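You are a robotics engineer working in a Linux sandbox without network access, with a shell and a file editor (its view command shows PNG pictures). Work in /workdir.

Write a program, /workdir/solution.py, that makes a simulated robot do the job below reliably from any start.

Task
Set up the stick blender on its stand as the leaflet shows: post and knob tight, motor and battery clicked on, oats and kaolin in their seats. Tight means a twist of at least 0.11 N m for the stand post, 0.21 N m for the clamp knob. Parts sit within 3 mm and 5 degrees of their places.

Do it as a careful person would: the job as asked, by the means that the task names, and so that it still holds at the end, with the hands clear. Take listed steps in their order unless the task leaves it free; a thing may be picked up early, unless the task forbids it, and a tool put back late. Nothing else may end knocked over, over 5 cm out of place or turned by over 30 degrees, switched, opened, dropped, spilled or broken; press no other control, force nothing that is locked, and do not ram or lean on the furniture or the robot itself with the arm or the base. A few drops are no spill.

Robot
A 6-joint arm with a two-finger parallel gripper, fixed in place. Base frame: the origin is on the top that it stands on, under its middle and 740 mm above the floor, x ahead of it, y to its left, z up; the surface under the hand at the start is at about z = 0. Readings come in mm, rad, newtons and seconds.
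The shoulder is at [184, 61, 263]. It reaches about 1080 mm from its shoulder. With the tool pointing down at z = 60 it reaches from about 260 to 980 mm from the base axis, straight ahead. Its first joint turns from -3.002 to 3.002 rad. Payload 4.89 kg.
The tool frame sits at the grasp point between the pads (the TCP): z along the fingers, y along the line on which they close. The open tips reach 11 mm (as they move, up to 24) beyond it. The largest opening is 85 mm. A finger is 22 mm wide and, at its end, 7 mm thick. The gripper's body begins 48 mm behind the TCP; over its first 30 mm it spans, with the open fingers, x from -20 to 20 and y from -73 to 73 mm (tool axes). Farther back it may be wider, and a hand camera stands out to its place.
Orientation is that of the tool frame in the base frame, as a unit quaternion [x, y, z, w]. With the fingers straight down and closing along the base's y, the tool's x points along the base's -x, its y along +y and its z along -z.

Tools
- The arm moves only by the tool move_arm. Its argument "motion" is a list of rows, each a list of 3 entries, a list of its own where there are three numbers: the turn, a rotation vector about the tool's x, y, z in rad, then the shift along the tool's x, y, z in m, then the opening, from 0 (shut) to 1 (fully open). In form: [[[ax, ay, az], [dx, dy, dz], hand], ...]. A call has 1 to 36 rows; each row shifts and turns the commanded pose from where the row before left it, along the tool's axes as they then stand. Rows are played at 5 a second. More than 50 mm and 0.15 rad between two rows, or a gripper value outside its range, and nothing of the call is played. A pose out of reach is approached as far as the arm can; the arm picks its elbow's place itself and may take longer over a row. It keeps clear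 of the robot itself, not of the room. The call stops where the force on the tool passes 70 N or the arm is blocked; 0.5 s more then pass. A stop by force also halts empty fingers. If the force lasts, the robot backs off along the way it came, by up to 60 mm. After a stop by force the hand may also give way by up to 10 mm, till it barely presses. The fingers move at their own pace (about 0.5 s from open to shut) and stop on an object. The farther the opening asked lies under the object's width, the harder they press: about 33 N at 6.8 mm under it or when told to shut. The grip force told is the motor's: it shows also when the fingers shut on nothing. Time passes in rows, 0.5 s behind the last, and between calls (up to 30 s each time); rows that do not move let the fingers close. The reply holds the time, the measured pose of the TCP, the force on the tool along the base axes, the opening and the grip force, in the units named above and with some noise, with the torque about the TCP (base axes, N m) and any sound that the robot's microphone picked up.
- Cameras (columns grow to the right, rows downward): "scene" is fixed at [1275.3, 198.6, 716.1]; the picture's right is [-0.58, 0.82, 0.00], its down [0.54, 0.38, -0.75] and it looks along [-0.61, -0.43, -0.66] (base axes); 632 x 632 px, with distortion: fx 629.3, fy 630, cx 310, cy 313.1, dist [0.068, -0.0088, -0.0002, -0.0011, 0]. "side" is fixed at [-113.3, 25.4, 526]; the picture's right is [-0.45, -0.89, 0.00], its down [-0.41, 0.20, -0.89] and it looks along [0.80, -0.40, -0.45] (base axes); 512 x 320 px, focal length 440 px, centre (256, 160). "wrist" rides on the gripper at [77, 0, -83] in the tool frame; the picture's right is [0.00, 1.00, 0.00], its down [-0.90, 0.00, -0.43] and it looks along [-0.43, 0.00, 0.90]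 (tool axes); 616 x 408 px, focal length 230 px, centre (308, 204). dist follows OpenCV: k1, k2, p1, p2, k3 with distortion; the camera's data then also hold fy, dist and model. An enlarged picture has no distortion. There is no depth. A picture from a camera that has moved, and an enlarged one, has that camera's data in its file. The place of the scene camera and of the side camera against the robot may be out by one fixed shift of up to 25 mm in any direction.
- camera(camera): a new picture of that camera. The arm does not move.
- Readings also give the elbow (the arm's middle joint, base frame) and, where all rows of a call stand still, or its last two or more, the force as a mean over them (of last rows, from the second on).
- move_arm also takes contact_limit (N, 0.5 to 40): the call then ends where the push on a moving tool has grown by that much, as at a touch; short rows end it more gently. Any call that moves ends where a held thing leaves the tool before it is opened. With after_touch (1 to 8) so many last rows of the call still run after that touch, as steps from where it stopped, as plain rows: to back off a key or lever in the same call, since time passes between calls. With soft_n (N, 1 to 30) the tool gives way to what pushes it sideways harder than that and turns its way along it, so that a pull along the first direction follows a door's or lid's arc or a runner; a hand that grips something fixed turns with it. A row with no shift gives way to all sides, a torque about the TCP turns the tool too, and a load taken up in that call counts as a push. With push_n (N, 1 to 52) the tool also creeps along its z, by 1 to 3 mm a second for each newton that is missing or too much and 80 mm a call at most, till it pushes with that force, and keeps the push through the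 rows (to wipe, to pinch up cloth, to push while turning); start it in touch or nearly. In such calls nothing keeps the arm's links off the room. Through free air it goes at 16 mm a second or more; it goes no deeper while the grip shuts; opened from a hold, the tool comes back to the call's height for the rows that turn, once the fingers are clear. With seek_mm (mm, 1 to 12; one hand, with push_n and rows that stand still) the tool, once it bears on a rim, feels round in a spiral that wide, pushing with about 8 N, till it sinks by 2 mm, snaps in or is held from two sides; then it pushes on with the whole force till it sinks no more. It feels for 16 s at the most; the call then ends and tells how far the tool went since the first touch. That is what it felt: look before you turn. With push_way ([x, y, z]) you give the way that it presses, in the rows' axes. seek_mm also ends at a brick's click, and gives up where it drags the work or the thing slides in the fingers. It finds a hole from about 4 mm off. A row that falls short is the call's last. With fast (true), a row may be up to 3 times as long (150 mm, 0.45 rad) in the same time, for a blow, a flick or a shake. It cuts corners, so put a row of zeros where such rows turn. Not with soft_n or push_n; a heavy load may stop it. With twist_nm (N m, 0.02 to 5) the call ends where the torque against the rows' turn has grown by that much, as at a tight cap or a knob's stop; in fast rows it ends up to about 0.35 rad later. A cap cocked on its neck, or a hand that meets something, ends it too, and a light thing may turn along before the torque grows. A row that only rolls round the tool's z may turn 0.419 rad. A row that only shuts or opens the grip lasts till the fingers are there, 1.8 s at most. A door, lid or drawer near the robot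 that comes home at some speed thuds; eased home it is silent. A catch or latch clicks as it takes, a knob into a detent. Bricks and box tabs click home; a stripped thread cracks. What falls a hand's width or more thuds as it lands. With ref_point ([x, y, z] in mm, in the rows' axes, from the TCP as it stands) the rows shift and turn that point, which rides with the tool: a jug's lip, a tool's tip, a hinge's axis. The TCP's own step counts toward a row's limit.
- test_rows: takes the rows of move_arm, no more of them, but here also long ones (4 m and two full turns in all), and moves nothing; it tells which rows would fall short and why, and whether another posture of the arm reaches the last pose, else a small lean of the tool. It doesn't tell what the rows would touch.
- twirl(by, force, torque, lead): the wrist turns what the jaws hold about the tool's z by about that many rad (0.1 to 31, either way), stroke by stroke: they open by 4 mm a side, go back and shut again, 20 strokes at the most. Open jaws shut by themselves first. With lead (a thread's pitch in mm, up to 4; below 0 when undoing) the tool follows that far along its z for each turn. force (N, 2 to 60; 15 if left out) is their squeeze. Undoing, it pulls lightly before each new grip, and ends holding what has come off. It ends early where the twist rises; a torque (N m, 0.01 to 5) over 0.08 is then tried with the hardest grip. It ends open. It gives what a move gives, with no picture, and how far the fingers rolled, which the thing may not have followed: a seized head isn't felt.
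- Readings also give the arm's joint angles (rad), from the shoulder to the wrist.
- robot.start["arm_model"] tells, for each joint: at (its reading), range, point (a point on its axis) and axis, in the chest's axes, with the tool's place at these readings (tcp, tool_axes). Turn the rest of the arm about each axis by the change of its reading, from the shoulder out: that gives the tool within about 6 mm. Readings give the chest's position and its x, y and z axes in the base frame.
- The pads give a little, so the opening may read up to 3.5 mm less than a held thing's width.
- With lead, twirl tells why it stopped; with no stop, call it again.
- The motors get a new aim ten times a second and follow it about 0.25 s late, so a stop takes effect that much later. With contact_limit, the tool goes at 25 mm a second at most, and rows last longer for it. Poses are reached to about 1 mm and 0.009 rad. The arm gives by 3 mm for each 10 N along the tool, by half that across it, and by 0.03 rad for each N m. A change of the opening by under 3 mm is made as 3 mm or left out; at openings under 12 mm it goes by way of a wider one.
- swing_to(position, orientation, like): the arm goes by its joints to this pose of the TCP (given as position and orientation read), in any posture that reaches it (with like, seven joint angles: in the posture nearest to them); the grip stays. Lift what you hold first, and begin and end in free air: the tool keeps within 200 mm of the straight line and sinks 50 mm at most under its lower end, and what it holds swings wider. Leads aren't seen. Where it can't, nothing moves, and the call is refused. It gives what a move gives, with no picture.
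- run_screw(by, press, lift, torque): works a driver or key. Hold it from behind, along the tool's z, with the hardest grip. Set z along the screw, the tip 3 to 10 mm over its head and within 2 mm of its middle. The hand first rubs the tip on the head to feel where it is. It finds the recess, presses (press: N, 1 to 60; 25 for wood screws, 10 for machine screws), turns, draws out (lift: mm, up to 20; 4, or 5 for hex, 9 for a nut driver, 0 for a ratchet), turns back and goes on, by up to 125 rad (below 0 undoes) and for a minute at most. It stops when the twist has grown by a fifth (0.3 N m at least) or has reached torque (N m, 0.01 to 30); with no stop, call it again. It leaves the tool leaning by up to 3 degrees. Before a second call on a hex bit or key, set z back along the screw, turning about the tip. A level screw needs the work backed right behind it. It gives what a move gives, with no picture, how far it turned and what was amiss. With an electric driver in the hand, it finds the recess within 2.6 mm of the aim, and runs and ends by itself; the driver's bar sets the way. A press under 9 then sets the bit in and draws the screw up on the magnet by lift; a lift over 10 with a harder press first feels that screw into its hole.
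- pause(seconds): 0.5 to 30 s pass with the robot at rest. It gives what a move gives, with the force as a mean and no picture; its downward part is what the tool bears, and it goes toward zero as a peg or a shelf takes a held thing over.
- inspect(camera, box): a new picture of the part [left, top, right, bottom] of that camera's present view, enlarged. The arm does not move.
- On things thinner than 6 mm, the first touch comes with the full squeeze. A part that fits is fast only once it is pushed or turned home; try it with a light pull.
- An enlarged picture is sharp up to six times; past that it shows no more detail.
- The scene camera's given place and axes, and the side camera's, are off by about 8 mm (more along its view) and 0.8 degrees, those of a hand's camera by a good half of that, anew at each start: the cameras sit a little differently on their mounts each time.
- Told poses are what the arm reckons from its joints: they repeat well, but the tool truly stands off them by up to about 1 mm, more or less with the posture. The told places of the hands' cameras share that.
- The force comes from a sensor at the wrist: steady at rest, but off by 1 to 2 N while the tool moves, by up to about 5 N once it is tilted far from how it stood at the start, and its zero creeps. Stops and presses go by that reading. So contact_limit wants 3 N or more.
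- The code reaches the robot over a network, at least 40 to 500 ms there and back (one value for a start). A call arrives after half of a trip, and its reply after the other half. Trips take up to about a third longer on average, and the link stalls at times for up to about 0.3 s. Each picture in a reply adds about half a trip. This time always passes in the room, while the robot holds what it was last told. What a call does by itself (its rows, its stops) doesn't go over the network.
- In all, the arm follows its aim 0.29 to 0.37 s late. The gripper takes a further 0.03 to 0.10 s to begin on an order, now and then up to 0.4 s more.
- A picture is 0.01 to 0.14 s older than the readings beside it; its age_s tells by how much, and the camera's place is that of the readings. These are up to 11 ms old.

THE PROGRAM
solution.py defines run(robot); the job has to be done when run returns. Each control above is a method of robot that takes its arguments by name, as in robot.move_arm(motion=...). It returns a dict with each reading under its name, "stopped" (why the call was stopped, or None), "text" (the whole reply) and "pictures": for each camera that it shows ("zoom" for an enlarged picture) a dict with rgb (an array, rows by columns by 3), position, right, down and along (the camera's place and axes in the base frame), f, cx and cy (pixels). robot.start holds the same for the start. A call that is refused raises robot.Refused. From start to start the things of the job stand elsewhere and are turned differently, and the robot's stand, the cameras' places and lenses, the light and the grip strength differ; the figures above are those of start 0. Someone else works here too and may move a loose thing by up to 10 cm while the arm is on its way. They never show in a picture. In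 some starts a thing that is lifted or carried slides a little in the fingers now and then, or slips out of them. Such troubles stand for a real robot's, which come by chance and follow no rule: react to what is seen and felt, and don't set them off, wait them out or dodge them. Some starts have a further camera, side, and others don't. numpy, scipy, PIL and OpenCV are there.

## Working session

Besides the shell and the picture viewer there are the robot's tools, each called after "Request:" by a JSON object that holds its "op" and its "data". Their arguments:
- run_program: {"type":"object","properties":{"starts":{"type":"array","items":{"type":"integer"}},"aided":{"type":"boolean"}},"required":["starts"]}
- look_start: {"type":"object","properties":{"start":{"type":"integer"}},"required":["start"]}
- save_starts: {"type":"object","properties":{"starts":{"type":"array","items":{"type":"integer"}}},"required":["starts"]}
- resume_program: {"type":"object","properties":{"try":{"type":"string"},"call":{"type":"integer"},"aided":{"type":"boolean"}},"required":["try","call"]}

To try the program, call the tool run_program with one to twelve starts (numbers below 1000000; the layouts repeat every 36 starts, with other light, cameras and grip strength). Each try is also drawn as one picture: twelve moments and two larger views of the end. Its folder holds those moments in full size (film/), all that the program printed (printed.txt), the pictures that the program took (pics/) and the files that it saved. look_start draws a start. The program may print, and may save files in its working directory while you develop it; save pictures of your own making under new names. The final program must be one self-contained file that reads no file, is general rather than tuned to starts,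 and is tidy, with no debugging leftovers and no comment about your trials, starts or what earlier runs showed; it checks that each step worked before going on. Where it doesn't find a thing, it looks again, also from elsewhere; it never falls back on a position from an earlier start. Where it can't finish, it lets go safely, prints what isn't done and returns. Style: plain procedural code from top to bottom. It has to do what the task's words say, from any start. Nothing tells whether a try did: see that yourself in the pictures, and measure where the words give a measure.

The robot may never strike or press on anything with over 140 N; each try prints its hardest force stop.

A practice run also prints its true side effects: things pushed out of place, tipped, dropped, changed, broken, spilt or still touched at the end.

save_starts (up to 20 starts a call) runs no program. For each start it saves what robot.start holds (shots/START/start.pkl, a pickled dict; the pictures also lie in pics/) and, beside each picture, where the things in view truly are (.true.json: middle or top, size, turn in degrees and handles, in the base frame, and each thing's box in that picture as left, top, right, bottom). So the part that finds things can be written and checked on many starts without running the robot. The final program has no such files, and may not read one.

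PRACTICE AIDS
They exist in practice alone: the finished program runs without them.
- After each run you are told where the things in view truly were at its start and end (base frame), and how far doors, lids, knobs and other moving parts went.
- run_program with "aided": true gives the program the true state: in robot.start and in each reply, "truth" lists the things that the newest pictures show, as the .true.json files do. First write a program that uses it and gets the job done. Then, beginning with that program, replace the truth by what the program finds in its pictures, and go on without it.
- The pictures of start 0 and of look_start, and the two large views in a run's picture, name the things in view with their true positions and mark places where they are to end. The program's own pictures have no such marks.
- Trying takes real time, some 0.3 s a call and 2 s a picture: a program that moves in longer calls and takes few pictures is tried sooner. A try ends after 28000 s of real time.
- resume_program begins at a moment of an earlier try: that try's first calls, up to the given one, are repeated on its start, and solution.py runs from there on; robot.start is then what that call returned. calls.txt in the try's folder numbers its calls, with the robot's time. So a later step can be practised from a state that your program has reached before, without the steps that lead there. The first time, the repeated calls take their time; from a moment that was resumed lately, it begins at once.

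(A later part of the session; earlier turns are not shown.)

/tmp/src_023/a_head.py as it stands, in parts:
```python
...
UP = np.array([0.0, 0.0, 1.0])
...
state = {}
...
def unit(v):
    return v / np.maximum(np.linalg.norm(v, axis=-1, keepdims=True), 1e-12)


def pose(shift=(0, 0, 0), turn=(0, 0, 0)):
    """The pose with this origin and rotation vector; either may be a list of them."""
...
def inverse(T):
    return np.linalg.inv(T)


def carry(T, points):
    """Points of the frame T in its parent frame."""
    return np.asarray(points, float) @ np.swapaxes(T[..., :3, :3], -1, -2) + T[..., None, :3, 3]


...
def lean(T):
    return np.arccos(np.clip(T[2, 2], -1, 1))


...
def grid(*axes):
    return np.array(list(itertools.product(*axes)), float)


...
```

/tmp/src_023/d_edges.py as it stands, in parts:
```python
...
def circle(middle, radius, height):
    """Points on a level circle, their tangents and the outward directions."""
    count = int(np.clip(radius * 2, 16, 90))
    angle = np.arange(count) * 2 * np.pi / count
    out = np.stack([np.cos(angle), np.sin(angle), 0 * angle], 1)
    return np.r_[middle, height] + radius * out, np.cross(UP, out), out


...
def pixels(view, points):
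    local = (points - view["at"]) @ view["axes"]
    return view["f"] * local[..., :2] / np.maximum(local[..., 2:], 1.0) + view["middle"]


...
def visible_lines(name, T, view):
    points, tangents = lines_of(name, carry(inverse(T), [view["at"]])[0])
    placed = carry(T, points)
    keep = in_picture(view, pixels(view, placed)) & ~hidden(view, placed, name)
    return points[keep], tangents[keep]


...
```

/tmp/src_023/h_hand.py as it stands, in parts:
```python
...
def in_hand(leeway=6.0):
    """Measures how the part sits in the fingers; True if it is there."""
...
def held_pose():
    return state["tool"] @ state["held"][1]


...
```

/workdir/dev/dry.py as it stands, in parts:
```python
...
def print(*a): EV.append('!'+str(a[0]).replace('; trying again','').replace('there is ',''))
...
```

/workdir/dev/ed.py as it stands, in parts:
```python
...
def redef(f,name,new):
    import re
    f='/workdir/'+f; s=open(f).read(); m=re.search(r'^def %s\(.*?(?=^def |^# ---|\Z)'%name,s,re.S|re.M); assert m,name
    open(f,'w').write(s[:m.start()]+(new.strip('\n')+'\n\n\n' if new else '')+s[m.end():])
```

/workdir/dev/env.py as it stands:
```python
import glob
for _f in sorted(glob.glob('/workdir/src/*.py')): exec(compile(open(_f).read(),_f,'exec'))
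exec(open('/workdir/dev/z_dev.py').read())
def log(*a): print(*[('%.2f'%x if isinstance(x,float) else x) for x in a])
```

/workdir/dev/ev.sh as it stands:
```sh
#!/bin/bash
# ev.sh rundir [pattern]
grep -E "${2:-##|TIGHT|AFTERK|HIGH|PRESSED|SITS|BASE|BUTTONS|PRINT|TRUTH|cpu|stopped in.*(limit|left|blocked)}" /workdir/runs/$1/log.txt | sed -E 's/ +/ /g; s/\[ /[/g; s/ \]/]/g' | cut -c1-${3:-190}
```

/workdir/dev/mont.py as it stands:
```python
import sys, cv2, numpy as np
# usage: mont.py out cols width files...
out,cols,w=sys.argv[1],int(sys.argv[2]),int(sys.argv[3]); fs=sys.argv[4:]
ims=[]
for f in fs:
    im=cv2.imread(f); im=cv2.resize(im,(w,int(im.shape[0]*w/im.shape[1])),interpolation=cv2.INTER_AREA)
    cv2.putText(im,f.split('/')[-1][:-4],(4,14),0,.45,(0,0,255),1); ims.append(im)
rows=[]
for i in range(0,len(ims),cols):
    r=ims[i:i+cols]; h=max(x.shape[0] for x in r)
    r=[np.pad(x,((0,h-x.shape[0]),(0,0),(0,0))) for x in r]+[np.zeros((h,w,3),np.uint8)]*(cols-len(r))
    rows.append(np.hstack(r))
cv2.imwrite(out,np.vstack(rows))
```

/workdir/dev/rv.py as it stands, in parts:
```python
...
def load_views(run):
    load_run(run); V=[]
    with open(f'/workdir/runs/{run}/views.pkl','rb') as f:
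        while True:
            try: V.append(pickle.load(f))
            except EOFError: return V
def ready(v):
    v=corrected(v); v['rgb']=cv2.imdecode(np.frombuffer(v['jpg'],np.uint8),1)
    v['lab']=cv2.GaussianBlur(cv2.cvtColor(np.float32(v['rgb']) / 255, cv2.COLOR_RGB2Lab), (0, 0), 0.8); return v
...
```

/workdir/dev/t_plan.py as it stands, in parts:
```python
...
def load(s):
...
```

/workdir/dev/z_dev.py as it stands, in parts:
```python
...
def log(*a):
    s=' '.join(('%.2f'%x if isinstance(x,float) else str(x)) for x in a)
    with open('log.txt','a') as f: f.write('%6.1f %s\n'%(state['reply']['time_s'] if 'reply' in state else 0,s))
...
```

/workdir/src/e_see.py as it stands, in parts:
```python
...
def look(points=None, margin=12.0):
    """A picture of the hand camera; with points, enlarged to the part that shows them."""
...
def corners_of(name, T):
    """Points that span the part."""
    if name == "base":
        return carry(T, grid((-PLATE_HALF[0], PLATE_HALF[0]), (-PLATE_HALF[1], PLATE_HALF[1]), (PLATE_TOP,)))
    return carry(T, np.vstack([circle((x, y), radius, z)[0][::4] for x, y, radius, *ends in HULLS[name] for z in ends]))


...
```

```bash
cd /workdir; grep -n "" runs/023_start76/log.txt | sed -n '/do_step post/,$p' | grep -v "SETTLE\|plan post None" | sed -E 's/ +/ /g; s/\[ /[/g; s/ \]/]/g' | cut -c1-210 | head -48
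```

```text
45: 133.5 ## do_step post
47: 133.5 plan post pick [308.37 -459.75 28.53] [-0.32 -0.43 -0.85] place [360. -504.41 93.] [-0. -0.87 -0.5] 0.84
48: 133.5 plan post pick [360. -520. 136.] [0. -0. -1.] place [695.91 -227.92 152.] [0. -0. -1.] 0.57
49: 146.5 set_opening<approach [383.9 -515.3 255.] F [-0.53, -0.11, -0.47] T [0.04, -0.03, -0.01] w 37.30 
50: 149.3 travel<approach [332.4 -427.8 92.3] F [-2.42, 0.14, 1.38] T [0.11, -0.32, 0.14] w 37.30 
51: 149.3 fit on_table post share 0.64 at [252.31 -534.17 16.2] moved [-0.33 0.63 0.] turn [0. -0. -0.09]
52: 151.0 move<approach [332.4 -427.9 92.2] F [-2.3, 0.0, 0.8] T [0.09, -0.33, 0.16] w 37.30 
53: 154.0 move<approach [318.2 -446.1 55.5] F [-2.13, 0.04, 1.2] T [0.11, -0.26, 0.11] w 37.30 
54: 154.0 fit on_table post share 0.65 at [252.53 -534.4 16.2] moved [0.23 -0.23 0.] turn [0. 0. -0.03]
55: 156.0 move<settle [318.3 -446.2 55.5] F [-2.19, 0.08, 1.27] T [0.12, -0.28, 0.13] w 37.30 
56: 157.3 move<settle [319.3 -445.5 55.7] F [-2.24, 0.1, 0.99] T [0.08, -0.29, 0.14] w 37.30 
57: 158.6 move<settle [318.3 -446. 55.5] F [-2.2, 0.02, 0.97] T [0.08, -0.26, 0.12] w 37.30 
59: 161.3 move<grasp [308.1 -459.8 28.4] F [-2.06, -0.14, 0.98] T [0.1, -0.28, 0.13] w 37.30 
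60: 162.4 set_opening<grasp [308.2 -459.8 28.4] F [-2.0, -0.11, 1.01] T [0.12, -0.3, 0.14] w 30.40 
61: 163.9 set_opening<grasp [308.1 -459.7 28.4] F [-1.99, -0.02, 1.0] T [0.12, -0.26, 0.12] w 22.00 
62: 166.6 move<grasp [308.5 -459. 68.4] F [-2.38, -0.09, -1.39] T [0.05, -0.28, 0.13] w 22.00 
63: 166.6 fit in_hand post share 0.57 at [252.74 -533.86 56.16] moved [-0.16 -0.22 0.04] turn [0. -0. 0.]
64: 166.6 fit in_hand post share 0.57 at [252.73 -534.03 55.95] moved [-0.18 -0.39 -0.17] turn [0.04 -0.03 -0.03]
65: 166.6 ## set_down
66: 175.4 travel<set_down [363.2 -511. 291.3] F [-1.9, -0.2, 2.3] T [0.29, -0.17, 0.2] w 10.40 stopped in row 28: the held thing left the tool; the commanded pose is now heard: thud
67: 175.4 PRINT the post has left the fingers; trying again
68: 175.4 ## recover post
69: 177.0 recover<h [363.2 -511. 291.3] F [-2.39, -0.35, 2.33] T [0.31, -0.18, 0.23] w 10.40 
70: 178.5 set_opening<let_go [363.2 -511. 291.3] F [-2.38, -0.33, 2.35] T [0.31, -0.2, 0.26] w 37.30 
71: 180.6 move<let_go [364. -447. 330.8] F [-2.52, -0.02, 2.01] T [0.3, -0.19, 0.22] w 37.30 
72: 182.1 set_opening<open_wide [364. -447. 330.7] F [-2.39, -0.33, 2.2] T [0.33, -0.21, 0.24] w 85.10 
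73: 182.1 ## search_for post
74: 185.9 travel<go_to_see [261.4 -320. 353.4] F [-1.1, -0.14, 1.38] T [0.14, -0.07, 0.07] w 85.10 
75: 189.7 travel<go_to_see [257. -495.9 420.2] F [0.3, 0.26, 0.38] T [-0.03, 0.01, -0.02] w 85.10 
76: 192.7 travel<go_to_see [475.6 -472.3 409.9] F [-1.59, -0.54, 0.33] T [0.1, -0.25, 0.01] w 85.10 
77: 196.9 travel<go_to_see [302. -393.5 276.7] F [0.39, -0.86, -0.96] T [0.17, 0.1, -0.02] w 85.10 
78: 196.9 confirm post up sure 0.48 at [206.55 -248. 84.] yaw 0 from [202.9 -247.76 84.] share/col 0.20 0.40
79: 200.1 travel<go_to_see [161.3 -363.1 274.6] F [-0.08, -1.14, -0.94] T [0.17, 0.1, -0.04] w 85.10 
80: 200.1 confirm post up sure 0.56 at [37.87 -235.5 84.] yaw 0 from [37.9 -235.76 84.] share/col 0.24 0.24
81: 203.7 travel<go_to_see [92.2 -357.6 253.5] F [0.83, -0.56, -0.64] T [0.07, 0.11, 0.03] w 85.10 
82: 203.7 confirm post lying sure -0.49 at [29.55 -193.53 13.27] yaw 135 from [70.9 -256.76 13.27] share/col 0.27 0.03
83: 203.7 confirm post lying sure 0.00 at [69.5 -225.3 13.27] yaw -20 from [100.9 -241.76 13.27] share/col 0.28 0.02
84: 203.7 confirm post up sure 0.48 at [85.5 -235.5 84.] yaw 0 from [85.9 -235.76 84.] share/col 0.20 0.27
85: 224.3 travel<overlook [529.8 37.9 479.8] F [1.88, 0.06, 0.6] T [0.05, 0.15, 0.02] w 85.10 
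86: 226.8 travel<overlook [543. -80.9 479.9] F [-0.06, 0.25, 0.2] T [-0.06, 0.02, -0.01] w 85.10 
87: 229.6 travel<overlook [517. -202.4 479.7] F [0.92, -0.01, 1.62] T [0.03, 0.17, -0.08] w 85.10 
88: 232.3 travel<overlook [446.3 -303. 480.4] F [-0.45, 0.29, 0.39] T [0.01, -0.02, -0.02] w 85.10 
89: 234.8 travel<overlook [346. -372.4 480.7] F [-0.56, 0.19, 1.69] T [0.08, 0.01, -0.02] w 85.10 
90: 237.3 travel<overlook [177. -371.6 479.4] F [-1.66, 0.59, 0.82] T [0.05, -0.16, 0.06] w 85.10 
91: 244.6 travel<go_to_see [508.4 -427. 261.] F [-0.22, -0.14, 0.86] T [0.04, -0.09, 0.02] w 85.10 
92: 244.6 confirm post lying sure 0.35 at [582.66 -504.29 13.27] yaw 1 from [556. -489. 13.27] share/col 0.42 0.27
93: 255.0 travel<go_to_see [321.3 -573. 252.4] F [-1.77, -0.18, 0.26] T [0.05, -0.16, 0.03] w 85.10 
94: 255.0 confirm post lying sure 1.07 at [217. -596.5 13.27] yaw 52 from [216. -601. 13.27] share/col 0.65 0.32
```

View /workdir/runs/023_start76/film.png

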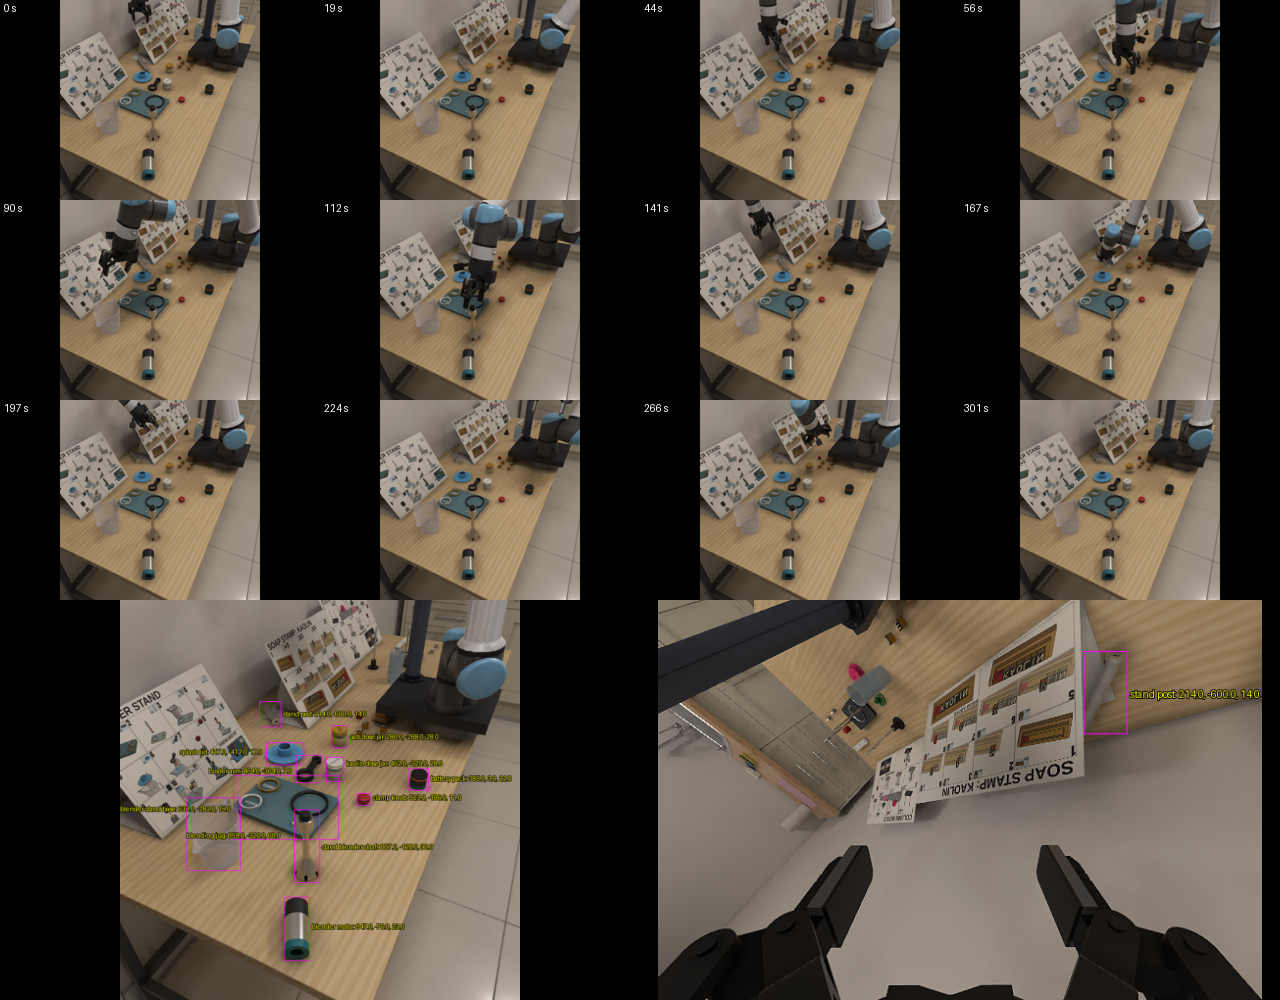

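```bash
cd /workdir; for r in runs/01[6-9]_* runs/02[013]_*; do grep -H -E "left the tool" $r/log.txt | sed -E 's/ +/ /g; s/\[ /[/g; s/ \]/]/g; s/F \[.*\] T \[[^]]*\]//; s/runs.//; s/.log.txt//; s/stopped in//; s/the held thing left the tool; the commanded pose is now//' | cut -c1-130; done; echo; for r in 87 52 48; do dev/ev.sh 023_start$r "TRUTH|PRINT|##" 150 | grep -v "do_step\|set_down"; echo; done
```

```text
016_start2: 176.8 move<grasp [789.8 -1.4 68.4]  w 9.60  row 6:  t 
016_start2: 910.0 travel<hover [699.3 -99. 277.3]  w 33.60  row 20:  heard: thud
017_start6: 618.1 travel<go_to_see [760. -321.5 312.5]  w 10.00  row 4:  t 
021_start11:1335.8 travel<hover [510.3 -379.7 184.9]  w 34.30  row 24:  heard: thud
021_start16: 230.9 travel<hover [669.3 39.7 294.5]  w 10.00  row 26:  heard: thud
021_start16:1075.7 move<lower [811. -341.1 204.8]  w 5.20  row 17:  
023_start48:1191.5 move<grasp [1008.3 -78. 68.3]  w 34.10  row 9:  t 
023_start48:1485.5 travel<bring [711.5 -124.4 268.8]  w 34.30  row 5:  t 
023_start52: 338.8 travel<set_down [668.6 47.5 256.2]  w 10.00  row 30:  heard: thud
023_start76: 175.4 travel<set_down [363.2 -511. 291.3]  w 10.40  row 28:  heard: thud
023_start87: 510.2 travel<bring [466.2 -569. 376.3]  w 22.40  row 6:  t heard: thud

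 215.3 PRINT the post has left the fingers; trying again
 215.3 ## recover post
 221.9 ## search_for post
 289.5 TRUTH post [321. -635. 108. 22. 0.] -> [321. -635. 104. -174. 0.]
 510.2 PRINT the shaft has left the fingers; trying again
 510.2 ## recover shaft
 516.9 ## search_for shaft
 593.6 TRUTH shaft [260. -574. 111. -18. 2.] -> [260. -577. 110. -18. 0.]
 772.0 TRUTH knob [321. -635. 196. 83. 0.] -> [321. -635. 193. -114. 0.]
 846.6 TRUTH knob [321. -635. 193. -114. 0.] -> [321. -636. 190. 50. 0.]
1252.4 PRINT the oats does not go down to its seat; trying again
1252.4 ## recover oats
1272.1 PRINT the oats met something on its way to the table; trying again
1272.1 ## recover oats
1315.5 PRINT the oats does not go down to its seat; trying again
1315.5 ## recover oats
1345.5 PRINT the oats does not go down to its seat; trying again
1345.5 ## recover oats
1381.8 PRINT the oats does not go down to its seat; trying again
1381.8 ## recover oats
1385.5 PRINT there is no room to put the oats down; trying again
1385.5 ## recover oats
1388.1 PRINT there is no room to put the oats down; trying again
1388.1 PRINT Stopped: the oats could not be put on
1388.1 PRINT there is no room to put the oats down
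1388.1 ## put_down_anyhow
1404.9 TRUTH oats [484. -546. 33. 145. 1.] -> [484. -547. 28. 145. 0.]
1412.1 PRINT Not done: oats, kaolin

 338.8 PRINT the post has left the fingers; trying again
 338.8 ## recover post
 345.9 ## search_for post
 513.0 TRUTH post [808. -377. 108. 116. 0.] -> [808. -377. 104. -80. 0.]
 682.4 PRINT the jug met something on its way to the table; trying again
 682.4 ## recover jug
1016.7 TRUTH knob [808. -377. 196. -77. 0.] -> [808. -377. 193. 86. 0.]
1089.4 TRUTH knob [808. -377. 193. 86. 0.] -> [808. -377. 190. -111. 0.]
1161.0 TRUTH shaft [814. -292. 110. 165. 0.] -> [809. -292. 110. 164. 0.]
1161.0 TRUTH lid [814. -293. 147. 0. 0.] -> [810. -292. 147. 0. 0.]
1161.0 TRUTH holder [812. -330. 171. 176. 0.] -> [809. -329. 171. 178. 0.]
1212.0 TRUTH shaft [809. -292. 110. 164. 0.] -> [812. -293. 111. 164. 2.]
1341.3 TRUTH lid [810. -292. 147. 0. 0.] -> [813. -293. 147. 0. 0.]
1567.3 PRINT The blender is set up.

 298.8 TRUTH post [822. -382. 108. 122. 0.] -> [822. -383. 104. -74. 0.]
 448.8 TRUTH jug [1023. -434. 60. 103. 0.] -> [1029. -435. 60. 105. 0.]
 450.3 ## search_for jug
 487.9 TRUTH jug [1029. -435. 60. 105. 0.] -> [1032. -436. 61. 107. 1.]
 492.0 ## search_for jug
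 541.8 TRUTH jug [1032. -436. 61. 107. 1.] -> [1034. -432. 60. 112. 0.]
 545.3 PRINT the hand met something on its way to the jug; trying again
 545.3 ## recover jug
 569.0 PRINT the hand met something on its way to the jug; trying again
 569.0 ## recover jug
 588.5 TRUTH jug [1034. -432. 60. 112. 0.] -> [1034. -429. 60. 114. 0.]
 924.5 TRUTH knob [822. -383. 196. 152. 0.] -> [822. -383. 193. -44. 0.]
1002.6 TRUTH knob [822. -383. 193. -44. 0.] -> [822. -383. 190. 121. 0.]
1191.5 PRINT the motor has left the fingers; trying again
1191.5 ## recover motor
1199.5 ## search_for motor
1274.2 TRUTH motor [850. -61. 23. -90. 90.] -> [850. -69. 23. -90. 90.]
1485.5 PRINT the battery has left the fingers; trying again
1485.5 ## recover battery
1493.7 ## search_for battery
1742.6 PRINT The blender is set up.
```

```bash
cd /workdir; cat > dev/lg.sh <<'E'
#!/bin/bash
# lg.sh RUN t0 t1 [width] [exclude]
awk -v a=$2 -v b=$3 '$1+0>=a && $1+0<=b' /workdir/runs/$1/log.txt | grep -vE "${5:-SETTLE|plan .* None}" | sed -E 's/ +/ /g; s/\[ /[/g; s/ \]/]/g; s/ T \[[^]]*\]//; s/the commanded pose is now//' | cut -c1-${4:-170}
E
chmod +x dev/lg.sh; dev/lg.sh 023_start87 1195 1275
```

```text
1197.1 travel<approach [-82.8 -608.1 96.] F [-0.42, 0.72, -0.28] w 63.20 
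1197.1 fit on_table oats share 0.74 at [-118.39 -640.59 0.] moved [-0.06 0.57 0.] turn [0. 0. 0.]
1198.8 move<approach [-82.5 -607. 95.8] F [-0.2, 0.9, -0.5] w 63.20 
1201.8 move<approach [-102.7 -626.8 63.1] F [-0.24, 0.4, -0.35] w 63.20 
1201.8 fit on_table oats share 0.71 at [-118.64 -640.5 0.] moved [-0.25 0.09 0.] turn [0. 0. 0.]
1203.9 move<settle [-102.7 -626.8 63.1] F [-0.29, 0.47, -0.35] w 63.20 
1205.2 move<settle [-103. -624.9 62.4] F [0.44, 0.35, -0.15] w 63.20 
1206.6 move<settle [-103. -624.9 62.4] F [0.53, 0.42, -0.19] w 63.20 
1207.9 move<settle [-102.6 -624.2 63.7] F [0.06, -0.05, -0.24] w 63.20 
1210.7 move<grasp [-116.9 -638.4 38.8] F [0.07, 0.03, -0.43] w 63.20 
1211.8 set_opening<grasp [-116.8 -638.4 38.7] F [-0.14, -0.1, -0.25] w 56.40 
1213.4 set_opening<grasp [-116.8 -638.4 38.9] F [0.05, 0.61, 0.35] w 48.00 
1216.1 move<grasp [-116.8 -639.1 78.5] F [-0.42, 0.37, -1.68] w 47.60 
1216.1 fit in_hand oats share 0.25 at [-118.08 -640.14 39.51] moved [0.42 0.43 -0.03] turn [-0. 0. -0.]
1216.1 fit in_hand oats share 0.37 at [-122.51 -643.9 43.48] moved [-4.01 -3.34 3.93] turn [-0.92 0.79 -0.]
1228.2 travel<bring [148.3 -670.2 85.2] F [4.67, 0.45, 26.92] w 47.60 
1228.2 fit in_hand oats share 0.33 at [154.62 -671.2 49.75] moved [-0.91 -0.01 -0.09] turn [0. -0. -0.]
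1228.2 fit in_hand oats share 0.49 at [156.7 -670.81 51.06] moved [1.17 0.37 1.22] turn [0.03 3.51 -0.09]
1228.2 fit on_table base share 0.66 at [236.88 -634.72 0.] moved [0.23 0.14 0.] turn [0. 0. 0.12]
1232.3 move<lower [145.6 -670.9 82.4] F [7.9, -1.4, 29.9] w 47.20 
1233.5 move<lower [145.5 -670.5 79.7] F [-1.6, 1.1, -2.1] w 47.60 stopped in row 3: the force on the tool changed by as much as was asked; th 
1233.5 fit in_hand oats share 0.31 at [155.42 -671.4 45.97] moved [-0.32 -0.01 -0.3] turn [0. 0. 0.]
1233.5 fit in_hand oats share 0.40 at [155.76 -671.85 41.2] moved [0.03 -0.46 -5.07] turn [-0.05 -5.73 0.19]
1233.5 HIGH oats 25.43
1236.9 press<h [145.3 -671.7 78.] F [-1.53, 3.14, 6.75] w 47.60 
1236.9 PRESSED (8,) {} [156.49 -673.6 39.84] False
1239.5 press<h [145.4 -671.8 78.1] F [-1.6, 2.47, 7.02] w 47.60 
1239.5 PRESSED (8,) {'soft_n': 2} [156.49 -673.77 39.91] False
1251.2 press<h [152. -666.9 71.8] F [-0.24, 2.14, 6.02] w 47.20 stopped in row 9: it sank and bears again, or is held from two sides; the c the tool went since the first 
1251.2 PRESSED (8,) {'seek_mm': 3} [163.66 -667.04 33.73] False
1252.4 move<put_on [148.1 -667.6 77.3] F [0.2, 1.9, 0.2] w 47.20 
1252.4 fit on_table base share 0.71 at [236.9 -634.9 0.] moved [0.25 -0.05 0.] turn [0. 0. 0.14]
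1252.4 PRINT the oats does not go down to its seat; trying again
1252.4 ## recover oats
1256.0 recover<h [148. -667.6 77.3] F [0.18, 2.16, 0.08] w 47.20 
1256.0 fit in_hand oats share 0.45 at [154.35 -667.87 37.94] moved [0.15 0. 0.03] turn [-0. 0. 0.]
1256.0 fit in_hand oats share 0.55 at [146.92 -668.26 33.78] moved [-7.29 -0.39 -4.14] turn [-0.38 12.23 -0.01]
1256.0 ## set_down
1265.3 travel<set_down [478.8 -532.9 80.5] F [-1.47, 1.77, -2.83] w 47.20 
1265.3 fit in_hand oats share 0.42 at [480.21 -539.97 37.83] moved [-0.09 0.36 0.29] turn [-0. 0. 0.]
1265.3 fit in_hand oats share 0.49 at [479.52 -536.11 36.87] moved [-0.78 4.21 -0.67] turn [2.45 0.68 -0.]
1267.2 move<lower [479. -535.2 81.5] F [-1.6, 1.4, -2.4] w 47.20 
1269.7 move<lower [479.5 -535.4 55.4] F [-1.1, 1.5, -0.2] w 47.20 stopped in row 9: the force on the tool changed by as much as was asked; th 
1269.7 fit in_hand oats share 0.48 at [480.21 -541.2 12.14] moved [0.03 -0.11 -0.06] turn [0. 0. 0.]
1269.7 fit in_hand oats share 0.49 at [480.19 -540.89 12.06] moved [0.01 0.21 -0.14] turn [0.26 0.2 -0.]
1269.7 HIGH oats 12.32
1272.1 move<set_down [479. -535.2 95.5] F [-0.9, 1.4, -2.4] w 47.20 
1272.1 PRINT the oats met something on its way to the table; trying again
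1272.1 ## recover oats
1273.7 recover<h [479. -535.2 95.4] F [-1.0, 1.6, -2.46] w 47.20 
1273.7 fit in_hand oats share 0.49 at [480.04 -540.76 52.19] moved [0.02 -0.06 0.03] turn [0. 0. -0.]
1273.7 fit in_hand oats share 0.50 at [480. -540.56 52.11] moved [-0.02 0.14 -0.04] turn [0.29 0.23 -0.]
```

```bash
cd /workdir; ls runs/023_start87/ | grep oats | head -14; dev/lg.sh 023_start87 1185 1197; cd runs/023_start87; python3 ../../dev/mont.py /tmp/m.png 3 420 $(ls f*oats_in_hand.jpg | head -6) $(ls f*base_on_table.jpg | tail -9 | head -3)
```

```text
f005_oats_confirm.jpg
f121_oats_on_table.jpg
f122_oats_on_table.jpg
f123_oats_in_hand.jpg
f124_oats_in_hand.jpg
f125_oats_in_hand.jpg
f126_oats_in_hand.jpg
f128_oats_in_hand.jpg
f129_oats_in_hand.jpg
f131_oats_in_hand.jpg
f132_oats_in_hand.jpg
f133_oats_in_hand.jpg
f134_oats_in_hand.jpg
f135_oats_in_hand.jpg
1187.7 set_opening<approach [373.3 -516.6 463.4] F [-0.78, 0.45, 0.15] w 63.20 
```

View /tmp/m.png

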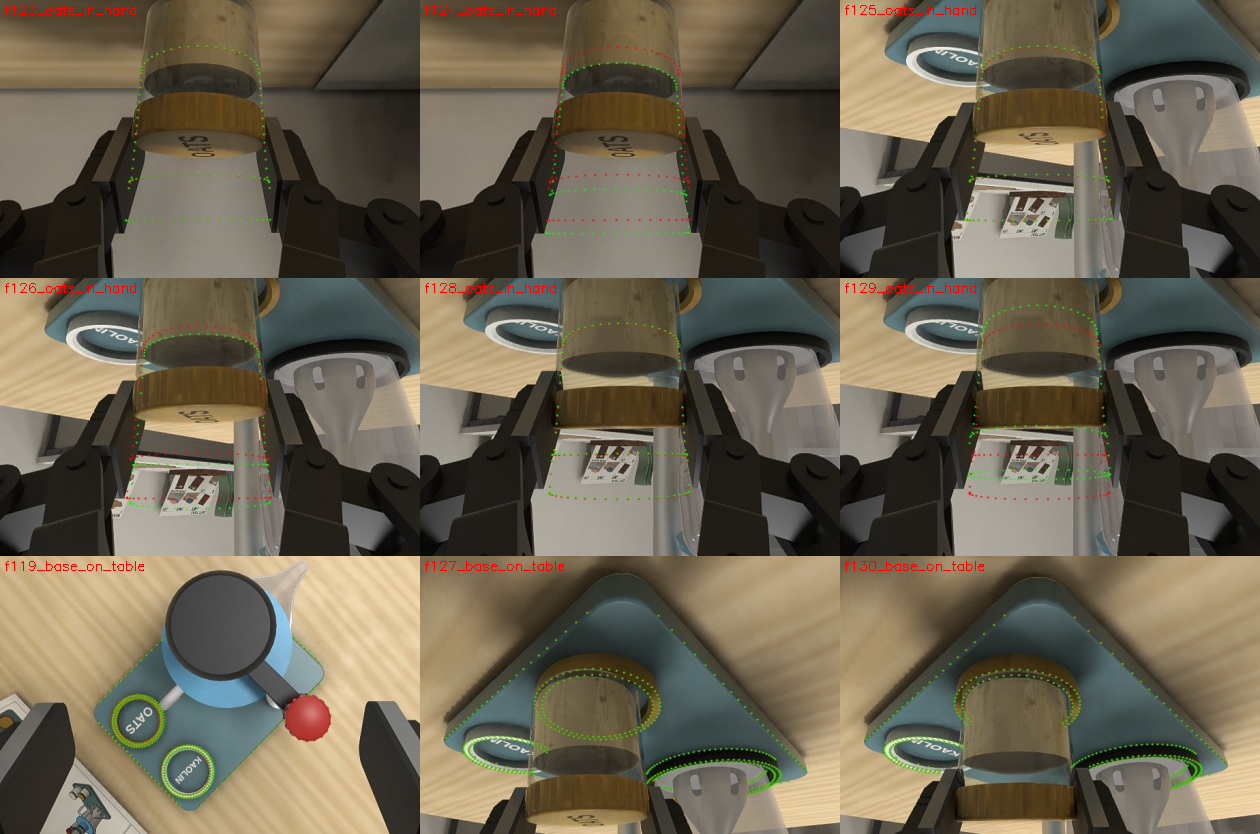

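```bash
cd /workdir; cat > dev/t_ih0.py <<'E'
exec(open('/workdir/dev/rv.py').read())
D=[]
CEN={'jug':(-4.5,0,60),'holder':(0,37.25,7),'post':(0,0,88),'shaft':(0,0,90),'lid':(0,0,17),'knob':(0,0,10.5),'motor':(0,0,58),'battery':(0,0,22),'oats':(0,0,28),'kaolin':(0,0,28)}
for run in sorted(os.listdir('/workdir/runs')):
    if run[:3] not in('021','023') or not os.path.exists(f'/workdir/runs/{run}/state.pkl'): continue
    V=load_views(run); st={k:state[k] for k in('seat','told_shift','fixtures','leaflets','clutter','table','wood')}
    for v in V:
        if v['who']=='in_hand' and v.get('held'):
            n,T=v['held']; t=v['truth'].get(n); 
            if t is None: continue
            off=t[:3]-carry(T,[CEN[n]])[0]; D.append(dict(run=run,v=v,st=st,n=n,T=T,t=t,off=off,tilt=t[4]-np.degrees(lean(T))))
pickle.dump(D,open('/tmp/ih.pkl','wb')); print(len(D))
for d in D:
    if np.linalg.norm(d['off'])>2.6 or abs(d['tilt'])>4: print(d['run'][4:],d['v']['t'],d['n'],d['off'].round(1),'dtilt %.0f'%d['tilt'],'tilt',d['t'][4],'toolz',d['v']['tool'][:3,2].round(1))
E
python3 dev/t_ih0.py
```

```text
447
start10 212.3 post [ 1.4 -3.5 -0.1] dtilt 3 tilt 3.0 toolz [ 0.4 -0.6 -0.7]
start10 688.0 shaft [ 0.8 -0.9 -4. ] dtilt 0 tilt 1.0 toolz [ 0.  0. -1.]
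start11 540.9 jug [-0.2 -5.8 -2.3] dtilt 6 tilt 6.0 toolz [ 0.1 -0.5 -0.9]
start11 885.9 holder [-0.  -0.6 -3.7] dtilt 3 tilt 3.0 toolz [ 0. -0. -1.]
start11 1739.0 kaolin [ 0.4 -0.4 -8.9] dtilt -0 tilt 0.0 toolz [-0.1  0.1 -1. ]
start11 1783.8 kaolin [ 1.8 -2.4 -3.5] dtilt 3 tilt 3.0 toolz [-0.1  0.1 -1. ]
start13 1476.2 battery [ 1.  -1.1 -4.1] dtilt 3 tilt 3.0 toolz [-0.  0. -1.]
start16 634.8 jug [ 0.6  3.  -0.3] dtilt 1 tilt 1.0 toolz [ 0.6  0.3 -0.8]
start16 645.4 jug [ 2.9  0.4 -1.2] dtilt 2 tilt 2.0 toolz [ 0.6 -0.  -0.8]
start16 733.6 jug [-1.  0. -7.] dtilt 1 tilt 1.0 toolz [ 0.  -0.1 -1. ]
start16 1052.2 holder [ 0.5  1.8 -3.9] dtilt 3 tilt 3.0 toolz [-0. -0. -1.]
start40 465.2 jug [ 0.1  3.6 -1.2] dtilt 2 tilt 2.0 toolz [ 0.1 -0.1 -1. ]
start40 551.0 shaft [  0.8   2.8 -20.5] dtilt 2 tilt 2.0 toolz [ 0.  0. -1.]
start40 558.9 shaft [ 1.6 -0.4 -4.4] dtilt 1 tilt 1.0 toolz [-0. -0. -1.]
start51 172.8 post [-2.9 -4.7  1. ] dtilt -0 tilt 0.0 toolz [-0.4 -0.7 -0.5]
start51 471.3 jug [-0.  -0.4 -4.3] dtilt -0 tilt 0.0 toolz [ 0.1 -0.  -1. ]
start51 642.2 lid [-0.9  0.5 -4.4] dtilt -0 tilt 0.0 toolz [-0.2  0.2 -0.9]
start51 704.9 lid [-0.2  2.2 -2.8] dtilt 3 tilt 3.0 toolz [-0.   0.4 -0.9]
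start8 658.7 shaft [ 0.6 -0.1 -3.7] dtilt -0 tilt 0.0 toolz [-0. -0. -1.]
start8 865.9 holder [-0.2 -0.  -5.2] dtilt 4 tilt 4.0 toolz [-0.  0. -1.]
start9 1304.5 motor [ 1.8 -1.9 -0.4] dtilt 0 tilt 90.0 toolz [ 0.4 -0.2 -0.9]
start9 1682.0 oats [-1.4  1.9  0.7] dtilt 6 tilt 6.0 toolz [-0.2  0.4 -0.9]
start19 922.6 motor [ 2.2 -1.5  0.2] dtilt 1 tilt 1.0 toolz [ 0.6 -0.3 -0.7]
start48 199.6 post [-2.   0.5  3. ] dtilt -2 tilt 91.0 toolz [-0.7  0.1 -0.7]
start48 266.9 post [-0.4  0.  -3.6] dtilt 1 tilt 1.0 toolz [-0. -0. -1.]
start48 602.9 jug [ 3.5  3.8 -0.9] dtilt 4 tilt 4.0 toolz [ 0.4  0.5 -0.8]
start50 467.4 jug [-0.1 -3.  -0.1] dtilt 1 tilt 1.0 toolz [ 0.2 -0.3 -0.9]
start52 674.1 jug [ 8.9 -0.3 -1.8] dtilt 6 tilt 6.0 toolz [ 0.6 -0.  -0.8]
start52 679.4 jug [ 0.3 -1.1 -5.4] dtilt 3 tilt 3.0 toolz [ 0.6 -0.  -0.8]
start52 731.3 jug [ 1.8 -2.3 -0.9] dtilt 2 tilt 2.0 toolz [-0.1  0.  -1. ]
start52 791.7 shaft [ -0.8   0.2 -16.5] dtilt -0 tilt 0.0 toolz [ 0.2 -0.1 -1. ]
start52 796.4 shaft [  3.7  -2.5 -10. ] dtilt 1 tilt 1.0 toolz [ 0.2 -0.1 -1. ]
start52 857.6 lid [ 1.5 -0.5 -9.7] dtilt -0 tilt 0.0 toolz [-0. -0. -1.]
start52 1470.8 oats [ 0.5 -0.4 -7. ] dtilt -0 tilt 0.0 toolz [ 0. -0. -1.]
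start52 1484.7 oats [-2.2  2.7  0.4] dtilt 3 tilt 3.0 toolz [-0.  0. -1.]
start79 437.4 jug [-2.9 -0.6 -0.1] dtilt 1 tilt 1.0 toolz [ 0.6 -0.4 -0.6]
start79 491.4 jug [-3.1  0.3 -0.7] dtilt 2 tilt 2.0 toolz [ 0.   0.1 -1. ]
start87 447.0 jug [ 2.5  1.3 -1. ] dtilt 2 tilt 2.0 toolz [-0.  -0.1 -1. ]
start87 563.3 shaft [-2.  -1.4 -1.7] dtilt -2 tilt 92.0 toolz [-0.6 -0.6 -0.6]
start87 575.2 shaft [ 0.7 -3.5 -0.1] dtilt 4 tilt 4.0 toolz [-0.  -0.6 -0.8]
start87 593.6 shaft [ 0.8  1.1 -3.1] dtilt 2 tilt 2.0 toolz [-0.  -0.6 -0.8]
start87 697.7 holder [-0.  -0.  -2.6] dtilt 2 tilt 2.0 toolz [-0.  0. -1.]
start87 1216.1 oats [  0.5  -0.5 -25.5] dtilt 1 tilt 1.0 toolz [-0.5 -0.5 -0.8]
start87 1228.2 oats [ -6.3  -1.5 -27.8] dtilt 4 tilt 6.0 toolz [ 0.6 -0.  -0.8]
start87 1233.5 oats [ -5.5  -1.5 -22.3] dtilt 3 tilt 5.0 toolz [ 0.7 -0.  -0.7]
start87 1256.0 oats [ -5.2  -0.1 -15.9] dtilt 10 tilt 10.0 toolz [ 0.6  0.  -0.8]
start87 1265.3 oats [  0.6   0.3 -11.5] dtilt 2 tilt 2.0 toolz [ 0.2 -0.7 -0.7]
start87 1269.7 oats [  0.6  -1.9 -11.2] dtilt 4 tilt 4.0 toolz [ 0.2 -0.8 -0.6]
start87 1273.7 oats [  0.7  -2.3 -11.2] dtilt 4 tilt 4.0 toolz [ 0.2 -0.8 -0.6]
start87 1286.0 oats [  2.3  -0.1 -10.7] dtilt 4 tilt 4.0 toolz [ 0.8 -0.2 -0.6]
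start87 1291.2 oats [  2.9  -0.5 -10.7] dtilt 4 tilt 4.0 toolz [ 0.8 -0.2 -0.6]
start87 1319.2 oats [  1.8   0.3 -10.4] dtilt -1 tilt 0.0 toolz [ 0.8 -0.2 -0.6]
start87 1327.5 oats [  2.2  -2.4 -10.9] dtilt 2 tilt 2.0 toolz [ 0.6 -0.6 -0.6]
start87 1332.9 oats [  1.9  -1.6 -11. ] dtilt 2 tilt 2.0 toolz [ 0.6 -0.6 -0.6]
start87 1349.2 oats [  2.2  -2.1 -11.3] dtilt -0 tilt 0.0 toolz [ 0.6 -0.6 -0.6]
start87 1351.9 oats [  2.1  -3.  -11.8] dtilt -0 tilt 0.0 toolz [ 0.6 -0.6 -0.6]
start87 1357.6 oats [  2.3  -2.2 -11.2] dtilt -0 tilt 0.0 toolz [ 0.6 -0.6 -0.6]
start87 1385.5 oats [  2.   -1.7 -10.4] dtilt 0 tilt 1.0 toolz [ 0.6 -0.6 -0.6]
start87 1388.1 oats [  2.4  -2.1 -10.7] dtilt -2 tilt 1.0 toolz [ 0.6 -0.6 -0.6]
```

```bash
cd /workdir; cat > dev/t_ih.py <<'E'
exec(open('/workdir/dev/rv.py').read())
import sys
CEN={'jug':(-4.5,0,60),'holder':(0,37.25,7),'post':(0,0,88),'shaft':(0,0,90),'lid':(0,0,17),'knob':(0,0,10.5),'motor':(0,0,58),'battery':(0,0,22),'oats':(0,0,28),'kaolin':(0,0,28)}
D=pickle.load(open('/tmp/ih.pkl','rb')); k,m=int(sys.argv[1]),int(sys.argv[2]); up=float(sys.argv[3]); R=[]
def holding(): return True
f0=fit; S=[]
def fit(*a,**k):
    r=f0(*a,**k); S.append(r); return r
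for i,d in list(enumerate(D))[k::m]:
    if len(sys.argv)>4 and d['n'] not in sys.argv[4]: continue
    state.clear(); state.update(d['st']); state.update(poses=d['v']['poses'],unknown=False); v=ready(d['v']); n=d['n']
    if up and np.linalg.norm(d['off'])>2.6: continue
    y=v['tool'][:3,1]; T=pose(up*unit(UP-y*y[2]))@d['T']
    state['tool']=v['tool']; state['held']=n,inverse(v['tool'])@T; look=lambda *a,**k:v; S.clear(); t0=time.process_time()
    ok=in_hand(); U=held_pose(); e=d['t'][:3]-carry(U,[CEN[n]])[0]; sh=max([s for X,s in S if np.abs(X-U).max()<1e-6]+[0])
    R.append((i,d['run'],d['v']['t'],n,ok,e,d['t'][4]-np.degrees(lean(U)),sh,d['off'],time.process_time()-t0,[round(s,2) for _,s in S]))
pickle.dump(R,open(f'/tmp/ihr{k}.pkl','wb'))
E
cat > dev/t_ih.sh <<'E'
#!/bin/bash
# t_ih.sh m up [parts] : every m/2-th view
cd /workdir; export OMP_NUM_THREADS=1; python3 dev/t_ih.py 0 $1 $2 $3 & python3 dev/t_ih.py 1 $1 $2 $3; wait
python3 - <<'P'
import pickle,numpy as np
np.set_printoptions(precision=1,suppress=True)
R=sorted(sum((pickle.load(open(f'/tmp/ihr{k}.pkl','rb')) for k in(0,1)),[]),key=lambda r:r[0])
for n in dict.fromkeys(r[3] for r in R):
    X=[r for r in R if r[3]==n]; e=np.array([np.linalg.norm(r[5]) for r in X]); g=[r[7] for r,x in zip(X,e) if x<2.6]
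    print(n,len(X),'err med %.1f p90 %.1f bad %d'%(np.median(e),np.percentile(e,90),(e>3).sum()),'share min %.2f med %.2f'%(min(g+[1]),np.median(g+[1])),'cpu %.1f'%np.mean([r[9] for r in X]))
for r in [r for r in R if np.linalg.norm(r[5])>3 or not r[4] or abs(r[6])>4][:22]: print(r[0],r[1][9:],r[2],r[3],r[4],r[5],'dt %.0f sh %.2f'%r[6:8],'was',r[8],[float(x) for x in r[10][-6:]])
P
E
chmod +x dev/t_ih.sh; timeout 560 dev/t_ih.sh 2 0
```

```text
post 67 err med 0.8 p90 1.6 bad 0 share min 0.56 med 0.75 cpu 0.5
jug 43 err med 1.2 p90 2.0 bad 2 share min 0.54 med 0.66 cpu 1.1
shaft 40 err med 0.8 p90 1.5 bad 2 share min 0.66 med 0.77 cpu 0.6
lid 36 err med 1.1 p90 1.7 bad 0 share min 0.74 med 0.78 cpu 0.6
holder 37 err med 0.9 p90 1.3 bad 0 share min 0.56 med 0.67 cpu 0.6
knob 32 err med 0.8 p90 1.3 bad 0 share min 0.56 med 0.60 cpu 0.4
motor 81 err med 1.2 p90 1.8 bad 0 share min 0.63 med 0.72 cpu 0.7
battery 27 err med 1.0 p90 1.6 bad 0 share min 0.66 med 0.73 cpu 0.6
oats 45 err med 2.1 p90 12.2 bad 18 share min 0.61 med 0.68 cpu 0.5
kaolin 39 err med 1.2 p90 1.9 bad 1 share min 0.65 med 0.71 cpu 0.5
40 11 1739.0 kaolin True [ 1.9 -3.7 -4. ] dt -6 sh 0.59 was [ 0.4 -0.4 -8.9] [0.47, 0.59]
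110 40 551.0 shaft True [ 0.7  1.1 -2.7] dt 0 sh 0.60 was [  0.8   2.8 -20.5] [0.21, 0.6]
196 9 1673.5 oats True [-1.7 -1.5 -0.5] dt -6 sh 0.69 was [-0.5 -0.8 -0.5] [0.63, 0.69]
197 9 1682.0 oats True [-1.4  1.9  0.7] dt 6 sh 0.71 was [-1.4  1.9  0.7] [0.71, 0.74]
326 52 674.1 jug True [ 0.9 -0.9 -4.7] dt 3 sh 0.42 was [ 8.9 -0.3 -1.8] [0.3, 0.42, 0.42]
327 52 679.4 jug True [ 0.7 -1.  -2.8] dt 0 sh 0.54 was [ 0.3 -1.1 -5.4] [0.42, 0.54, 0.54]
332 52 791.7 shaft True [  4.8  -1.6 -10. ] dt -2 sh 0.44 was [ -0.8   0.2 -16.5] [0.36, 0.44]
350 52 1484.7 oats True [-2.2  2.7  0.4] dt 3 sh 0.66 was [-2.2  2.7  0.4] [0.66, 0.66]
430 87 1216.1 oats True [  4.5   2.7 -29.2] dt 0 sh 0.38 was [  0.5  -0.5 -25.5] [0.27, 0.38]
431 87 1228.2 oats True [ -9.3  -1.9 -28.9] dt 2 sh 0.49 was [ -6.3  -1.5 -27.8] [0.34, 0.49]
432 87 1233.5 oats True [ -3.3  -1.1 -17. ] dt -2 sh 0.42 was [ -5.5  -1.5 -22.3] [0.31, 0.42]
433 87 1256.0 oats True [ -3.9   0.1 -11.2] dt -2 sh 0.56 was [ -5.2  -0.1 -15.9] [0.46, 0.56]
434 87 1265.3 oats True [  1.   -2.6 -10.8] dt -1 sh 0.49 was [  0.6   0.3 -11.5] [0.43, 0.49]
435 87 1269.7 oats True [  0.6  -1.8 -11.1] dt 4 sh 0.49 was [  0.6  -1.9 -11.2] [0.49, 0.5]
436 87 1273.7 oats True [  0.7  -2.3 -11.2] dt 4 sh 0.50 was [  0.7  -2.3 -11.2] [0.5, 0.5]
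437 87 1286.0 oats True [  3.   -0.4 -11.2] dt 2 sh 0.52 was [  2.3  -0.1 -10.7] [0.48, 0.52]
438 87 1291.2 oats True [  2.9  -0.5 -10.7] dt 4 sh 0.49 was [  2.9  -0.5 -10.7] [0.49, 0.52]
439 87 1319.2 oats True [  2.4  -0.1 -11. ] dt -3 sh 0.53 was [  1.8   0.3 -10.4] [0.4, 0.53]
440 87 1327.5 oats True [  2.2  -2.4 -10.9] dt 2 sh 0.52 was [  2.2  -2.4 -10.9] [0.52, 0.52]
441 87 1332.9 oats True [  2.   -1.8 -11. ] dt 2 sh 0.51 was [  1.9  -1.6 -11. ] [0.51, 0.52]
442 87 1349.2 oats True [  2.4  -2.4 -11.9] dt -0 sh 0.50 was [  2.2  -2.1 -11.3] [0.5, 0.53]
443 87 1351.9 oats True [  2.3  -3.1 -11.8] dt -0 sh 0.49 was [  2.1  -3.  -11.8] [0.49, 0.53]
```

```bash
cd /workdir; python3 - <<'E'
exec(open('dev/ed.py').read())
redef('src/g_plan.py' if 'def in_hand' in open('src/g_plan.py').read() else 'src/h_hand.py','in_hand','''
def in_hand():
    """Measures how the part sits in the fingers, in which it may have slid and turned; True if it is there."""
    name, held = state["held"]
    if not holding():
        return False
    down = unit(state["tool"][2, :3] * (-1, 0, -1))
    view = look(np.vstack([corners_of(name, state["tool"] @ pose(slide * down) @ held) for slide in (0, 20)]), 14)
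    tool, pivot = view["tool"], view["tool"] @ pose(turn=(0, np.arctan2(held[0, 2], held[2, 2]), 0))
    steps, loose = np.linspace(-1, 1, 7), 0.03 * (name in ("jug", "holder"))
    best, share = fit(name, tool @ held, [view], pivot, (0.5, loose * 15, 0.5, loose / 3, 0, loose / 3), blur=1.0)
    needed = share + (-0.04 if name == "jug" else 0.04)
    for slide, leeway in ((0, 6), (10, 6), (20, 6), (30, 6), (-10, 6), (0, 18), (20, 18)):
        search = grid(leeway * steps, [0], leeway * steps, [0], leeway / 50 * steps, [0])
        if name == "jug":
            search = grid(leeway * steps[::2] / 1.5, [0], leeway * steps[::2] / 1.5, [0], leeway / 60 * steps, 0.18 * steps)
        if slide == 0 and leeway < 10 or share < (0.55 if leeway > 10 or name == "jug" else 0.67):
            T, found = fit(name, tool @ pose(slide * down) @ held, [view], pivot,
                           (leeway / 2, 0.5 + 30 * loose, leeway / 2, 0.003 + loose, leeway / 120, 3 * loose), search, leeway / 3)
            if found > needed:
                best, share, needed = T, found, found + 0.02
    if share > 0.35:
        state["held"] = name, inverse(tool) @ best
    return share > 0.35
''')
E
timeout 580 dev/t_ih.sh 2 0
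```

```text
post 67 err med 0.8 p90 1.6 bad 0 share min 0.56 med 0.75 cpu 0.7
jug 43 err med 1.1 p90 1.7 bad 0 share min 0.54 med 0.65 cpu 1.3
shaft 40 err med 0.8 p90 1.4 bad 0 share min 0.66 med 0.77 cpu 0.7
lid 36 err med 1.1 p90 1.7 bad 0 share min 0.74 med 0.78 cpu 0.6
holder 37 err med 0.9 p90 1.3 bad 0 share min 0.56 med 0.67 cpu 1.6
knob 32 err med 0.8 p90 1.3 bad 0 share min 0.56 med 0.61 cpu 1.8
motor 81 err med 1.2 p90 1.8 bad 0 share min 0.63 med 0.72 cpu 0.9
battery 27 err med 1.0 p90 1.6 bad 0 share min 0.66 med 0.73 cpu 0.8
oats 45 err med 1.5 p90 2.7 bad 4 share min 0.61 med 0.69 cpu 1.1
kaolin 39 err med 1.2 p90 1.9 bad 0 share min 0.65 med 0.71 cpu 0.6
196 9 1673.5 oats True [-2.5 -2.  -0.1] dt -8 sh 0.71 was [-0.5 -0.8 -0.5] [0.63, 0.71]
197 9 1682.0 oats True [-1.4  1.9  0.7] dt 6 sh 0.71 was [-1.4  1.9  0.7] [0.71, 0.75]
350 52 1484.7 oats True [-2.2  2.7  0.4] dt 3 sh 0.66 was [-2.2  2.7  0.4] [0.66, 0.66, 0.58, 0.51, 0.45, 0.63]
433 87 1256.0 oats True [-5.7  0.1  1. ] dt 0 sh 0.68 was [ -5.2  -0.1 -15.9] [0.46, 0.56, 0.68]
445 87 1385.5 oats True [ 4.4 -4.2  1.6] dt -3 sh 0.68 was [  2.   -1.7 -10.4] [0.47, 0.52, 0.68]
```

```bash
cd /workdir; cat > dev/t_ih2.py <<'E'
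exec(open('/workdir/dev/t_ih.py').read().split('for i,d')[0].replace("k,m=int(sys.argv[1]),int(sys.argv[2]); up=float(sys.argv[3]); R=[]",""))
for j,i in enumerate(map(int,sys.argv[1:])):
    d=D[i]; state.clear(); state.update(d['st']); state.update(poses=d['v']['poses'],unknown=False); v=ready(d['v']); n=d['n']
    state['tool']=v['tool']; state['held']=n,inverse(v['tool'])@d['T']; look=lambda *a,**k:v
    in_hand(); U=held_pose(); im=cv2.resize(v['rgb'][:,:,::-1],None,fx=2,fy=2,interpolation=cv2.INTER_CUBIC)
    Tt=pose(d['t'][:3])@pose(-np.array(CEN[n])); 
    for P,c in((Tt,(0,0,255)),(U,(0,255,0))):
        for u in 2*pixels(v,carry(P,visible_lines(n,P,v)[0]))+0.5: cv2.circle(im,(int(u[0]*8),int(u[1]*8)),10,c,-1,cv2.LINE_AA,3)
    cv2.imwrite(f'/tmp/i{j}.png',im[:,250:-250])
E
python3 dev/t_ih2.py 196 349; python3 dev/mont.py /tmp/m.png 2 700 /tmp/i0.png /tmp/i1.png
```

```text
(no output)
```

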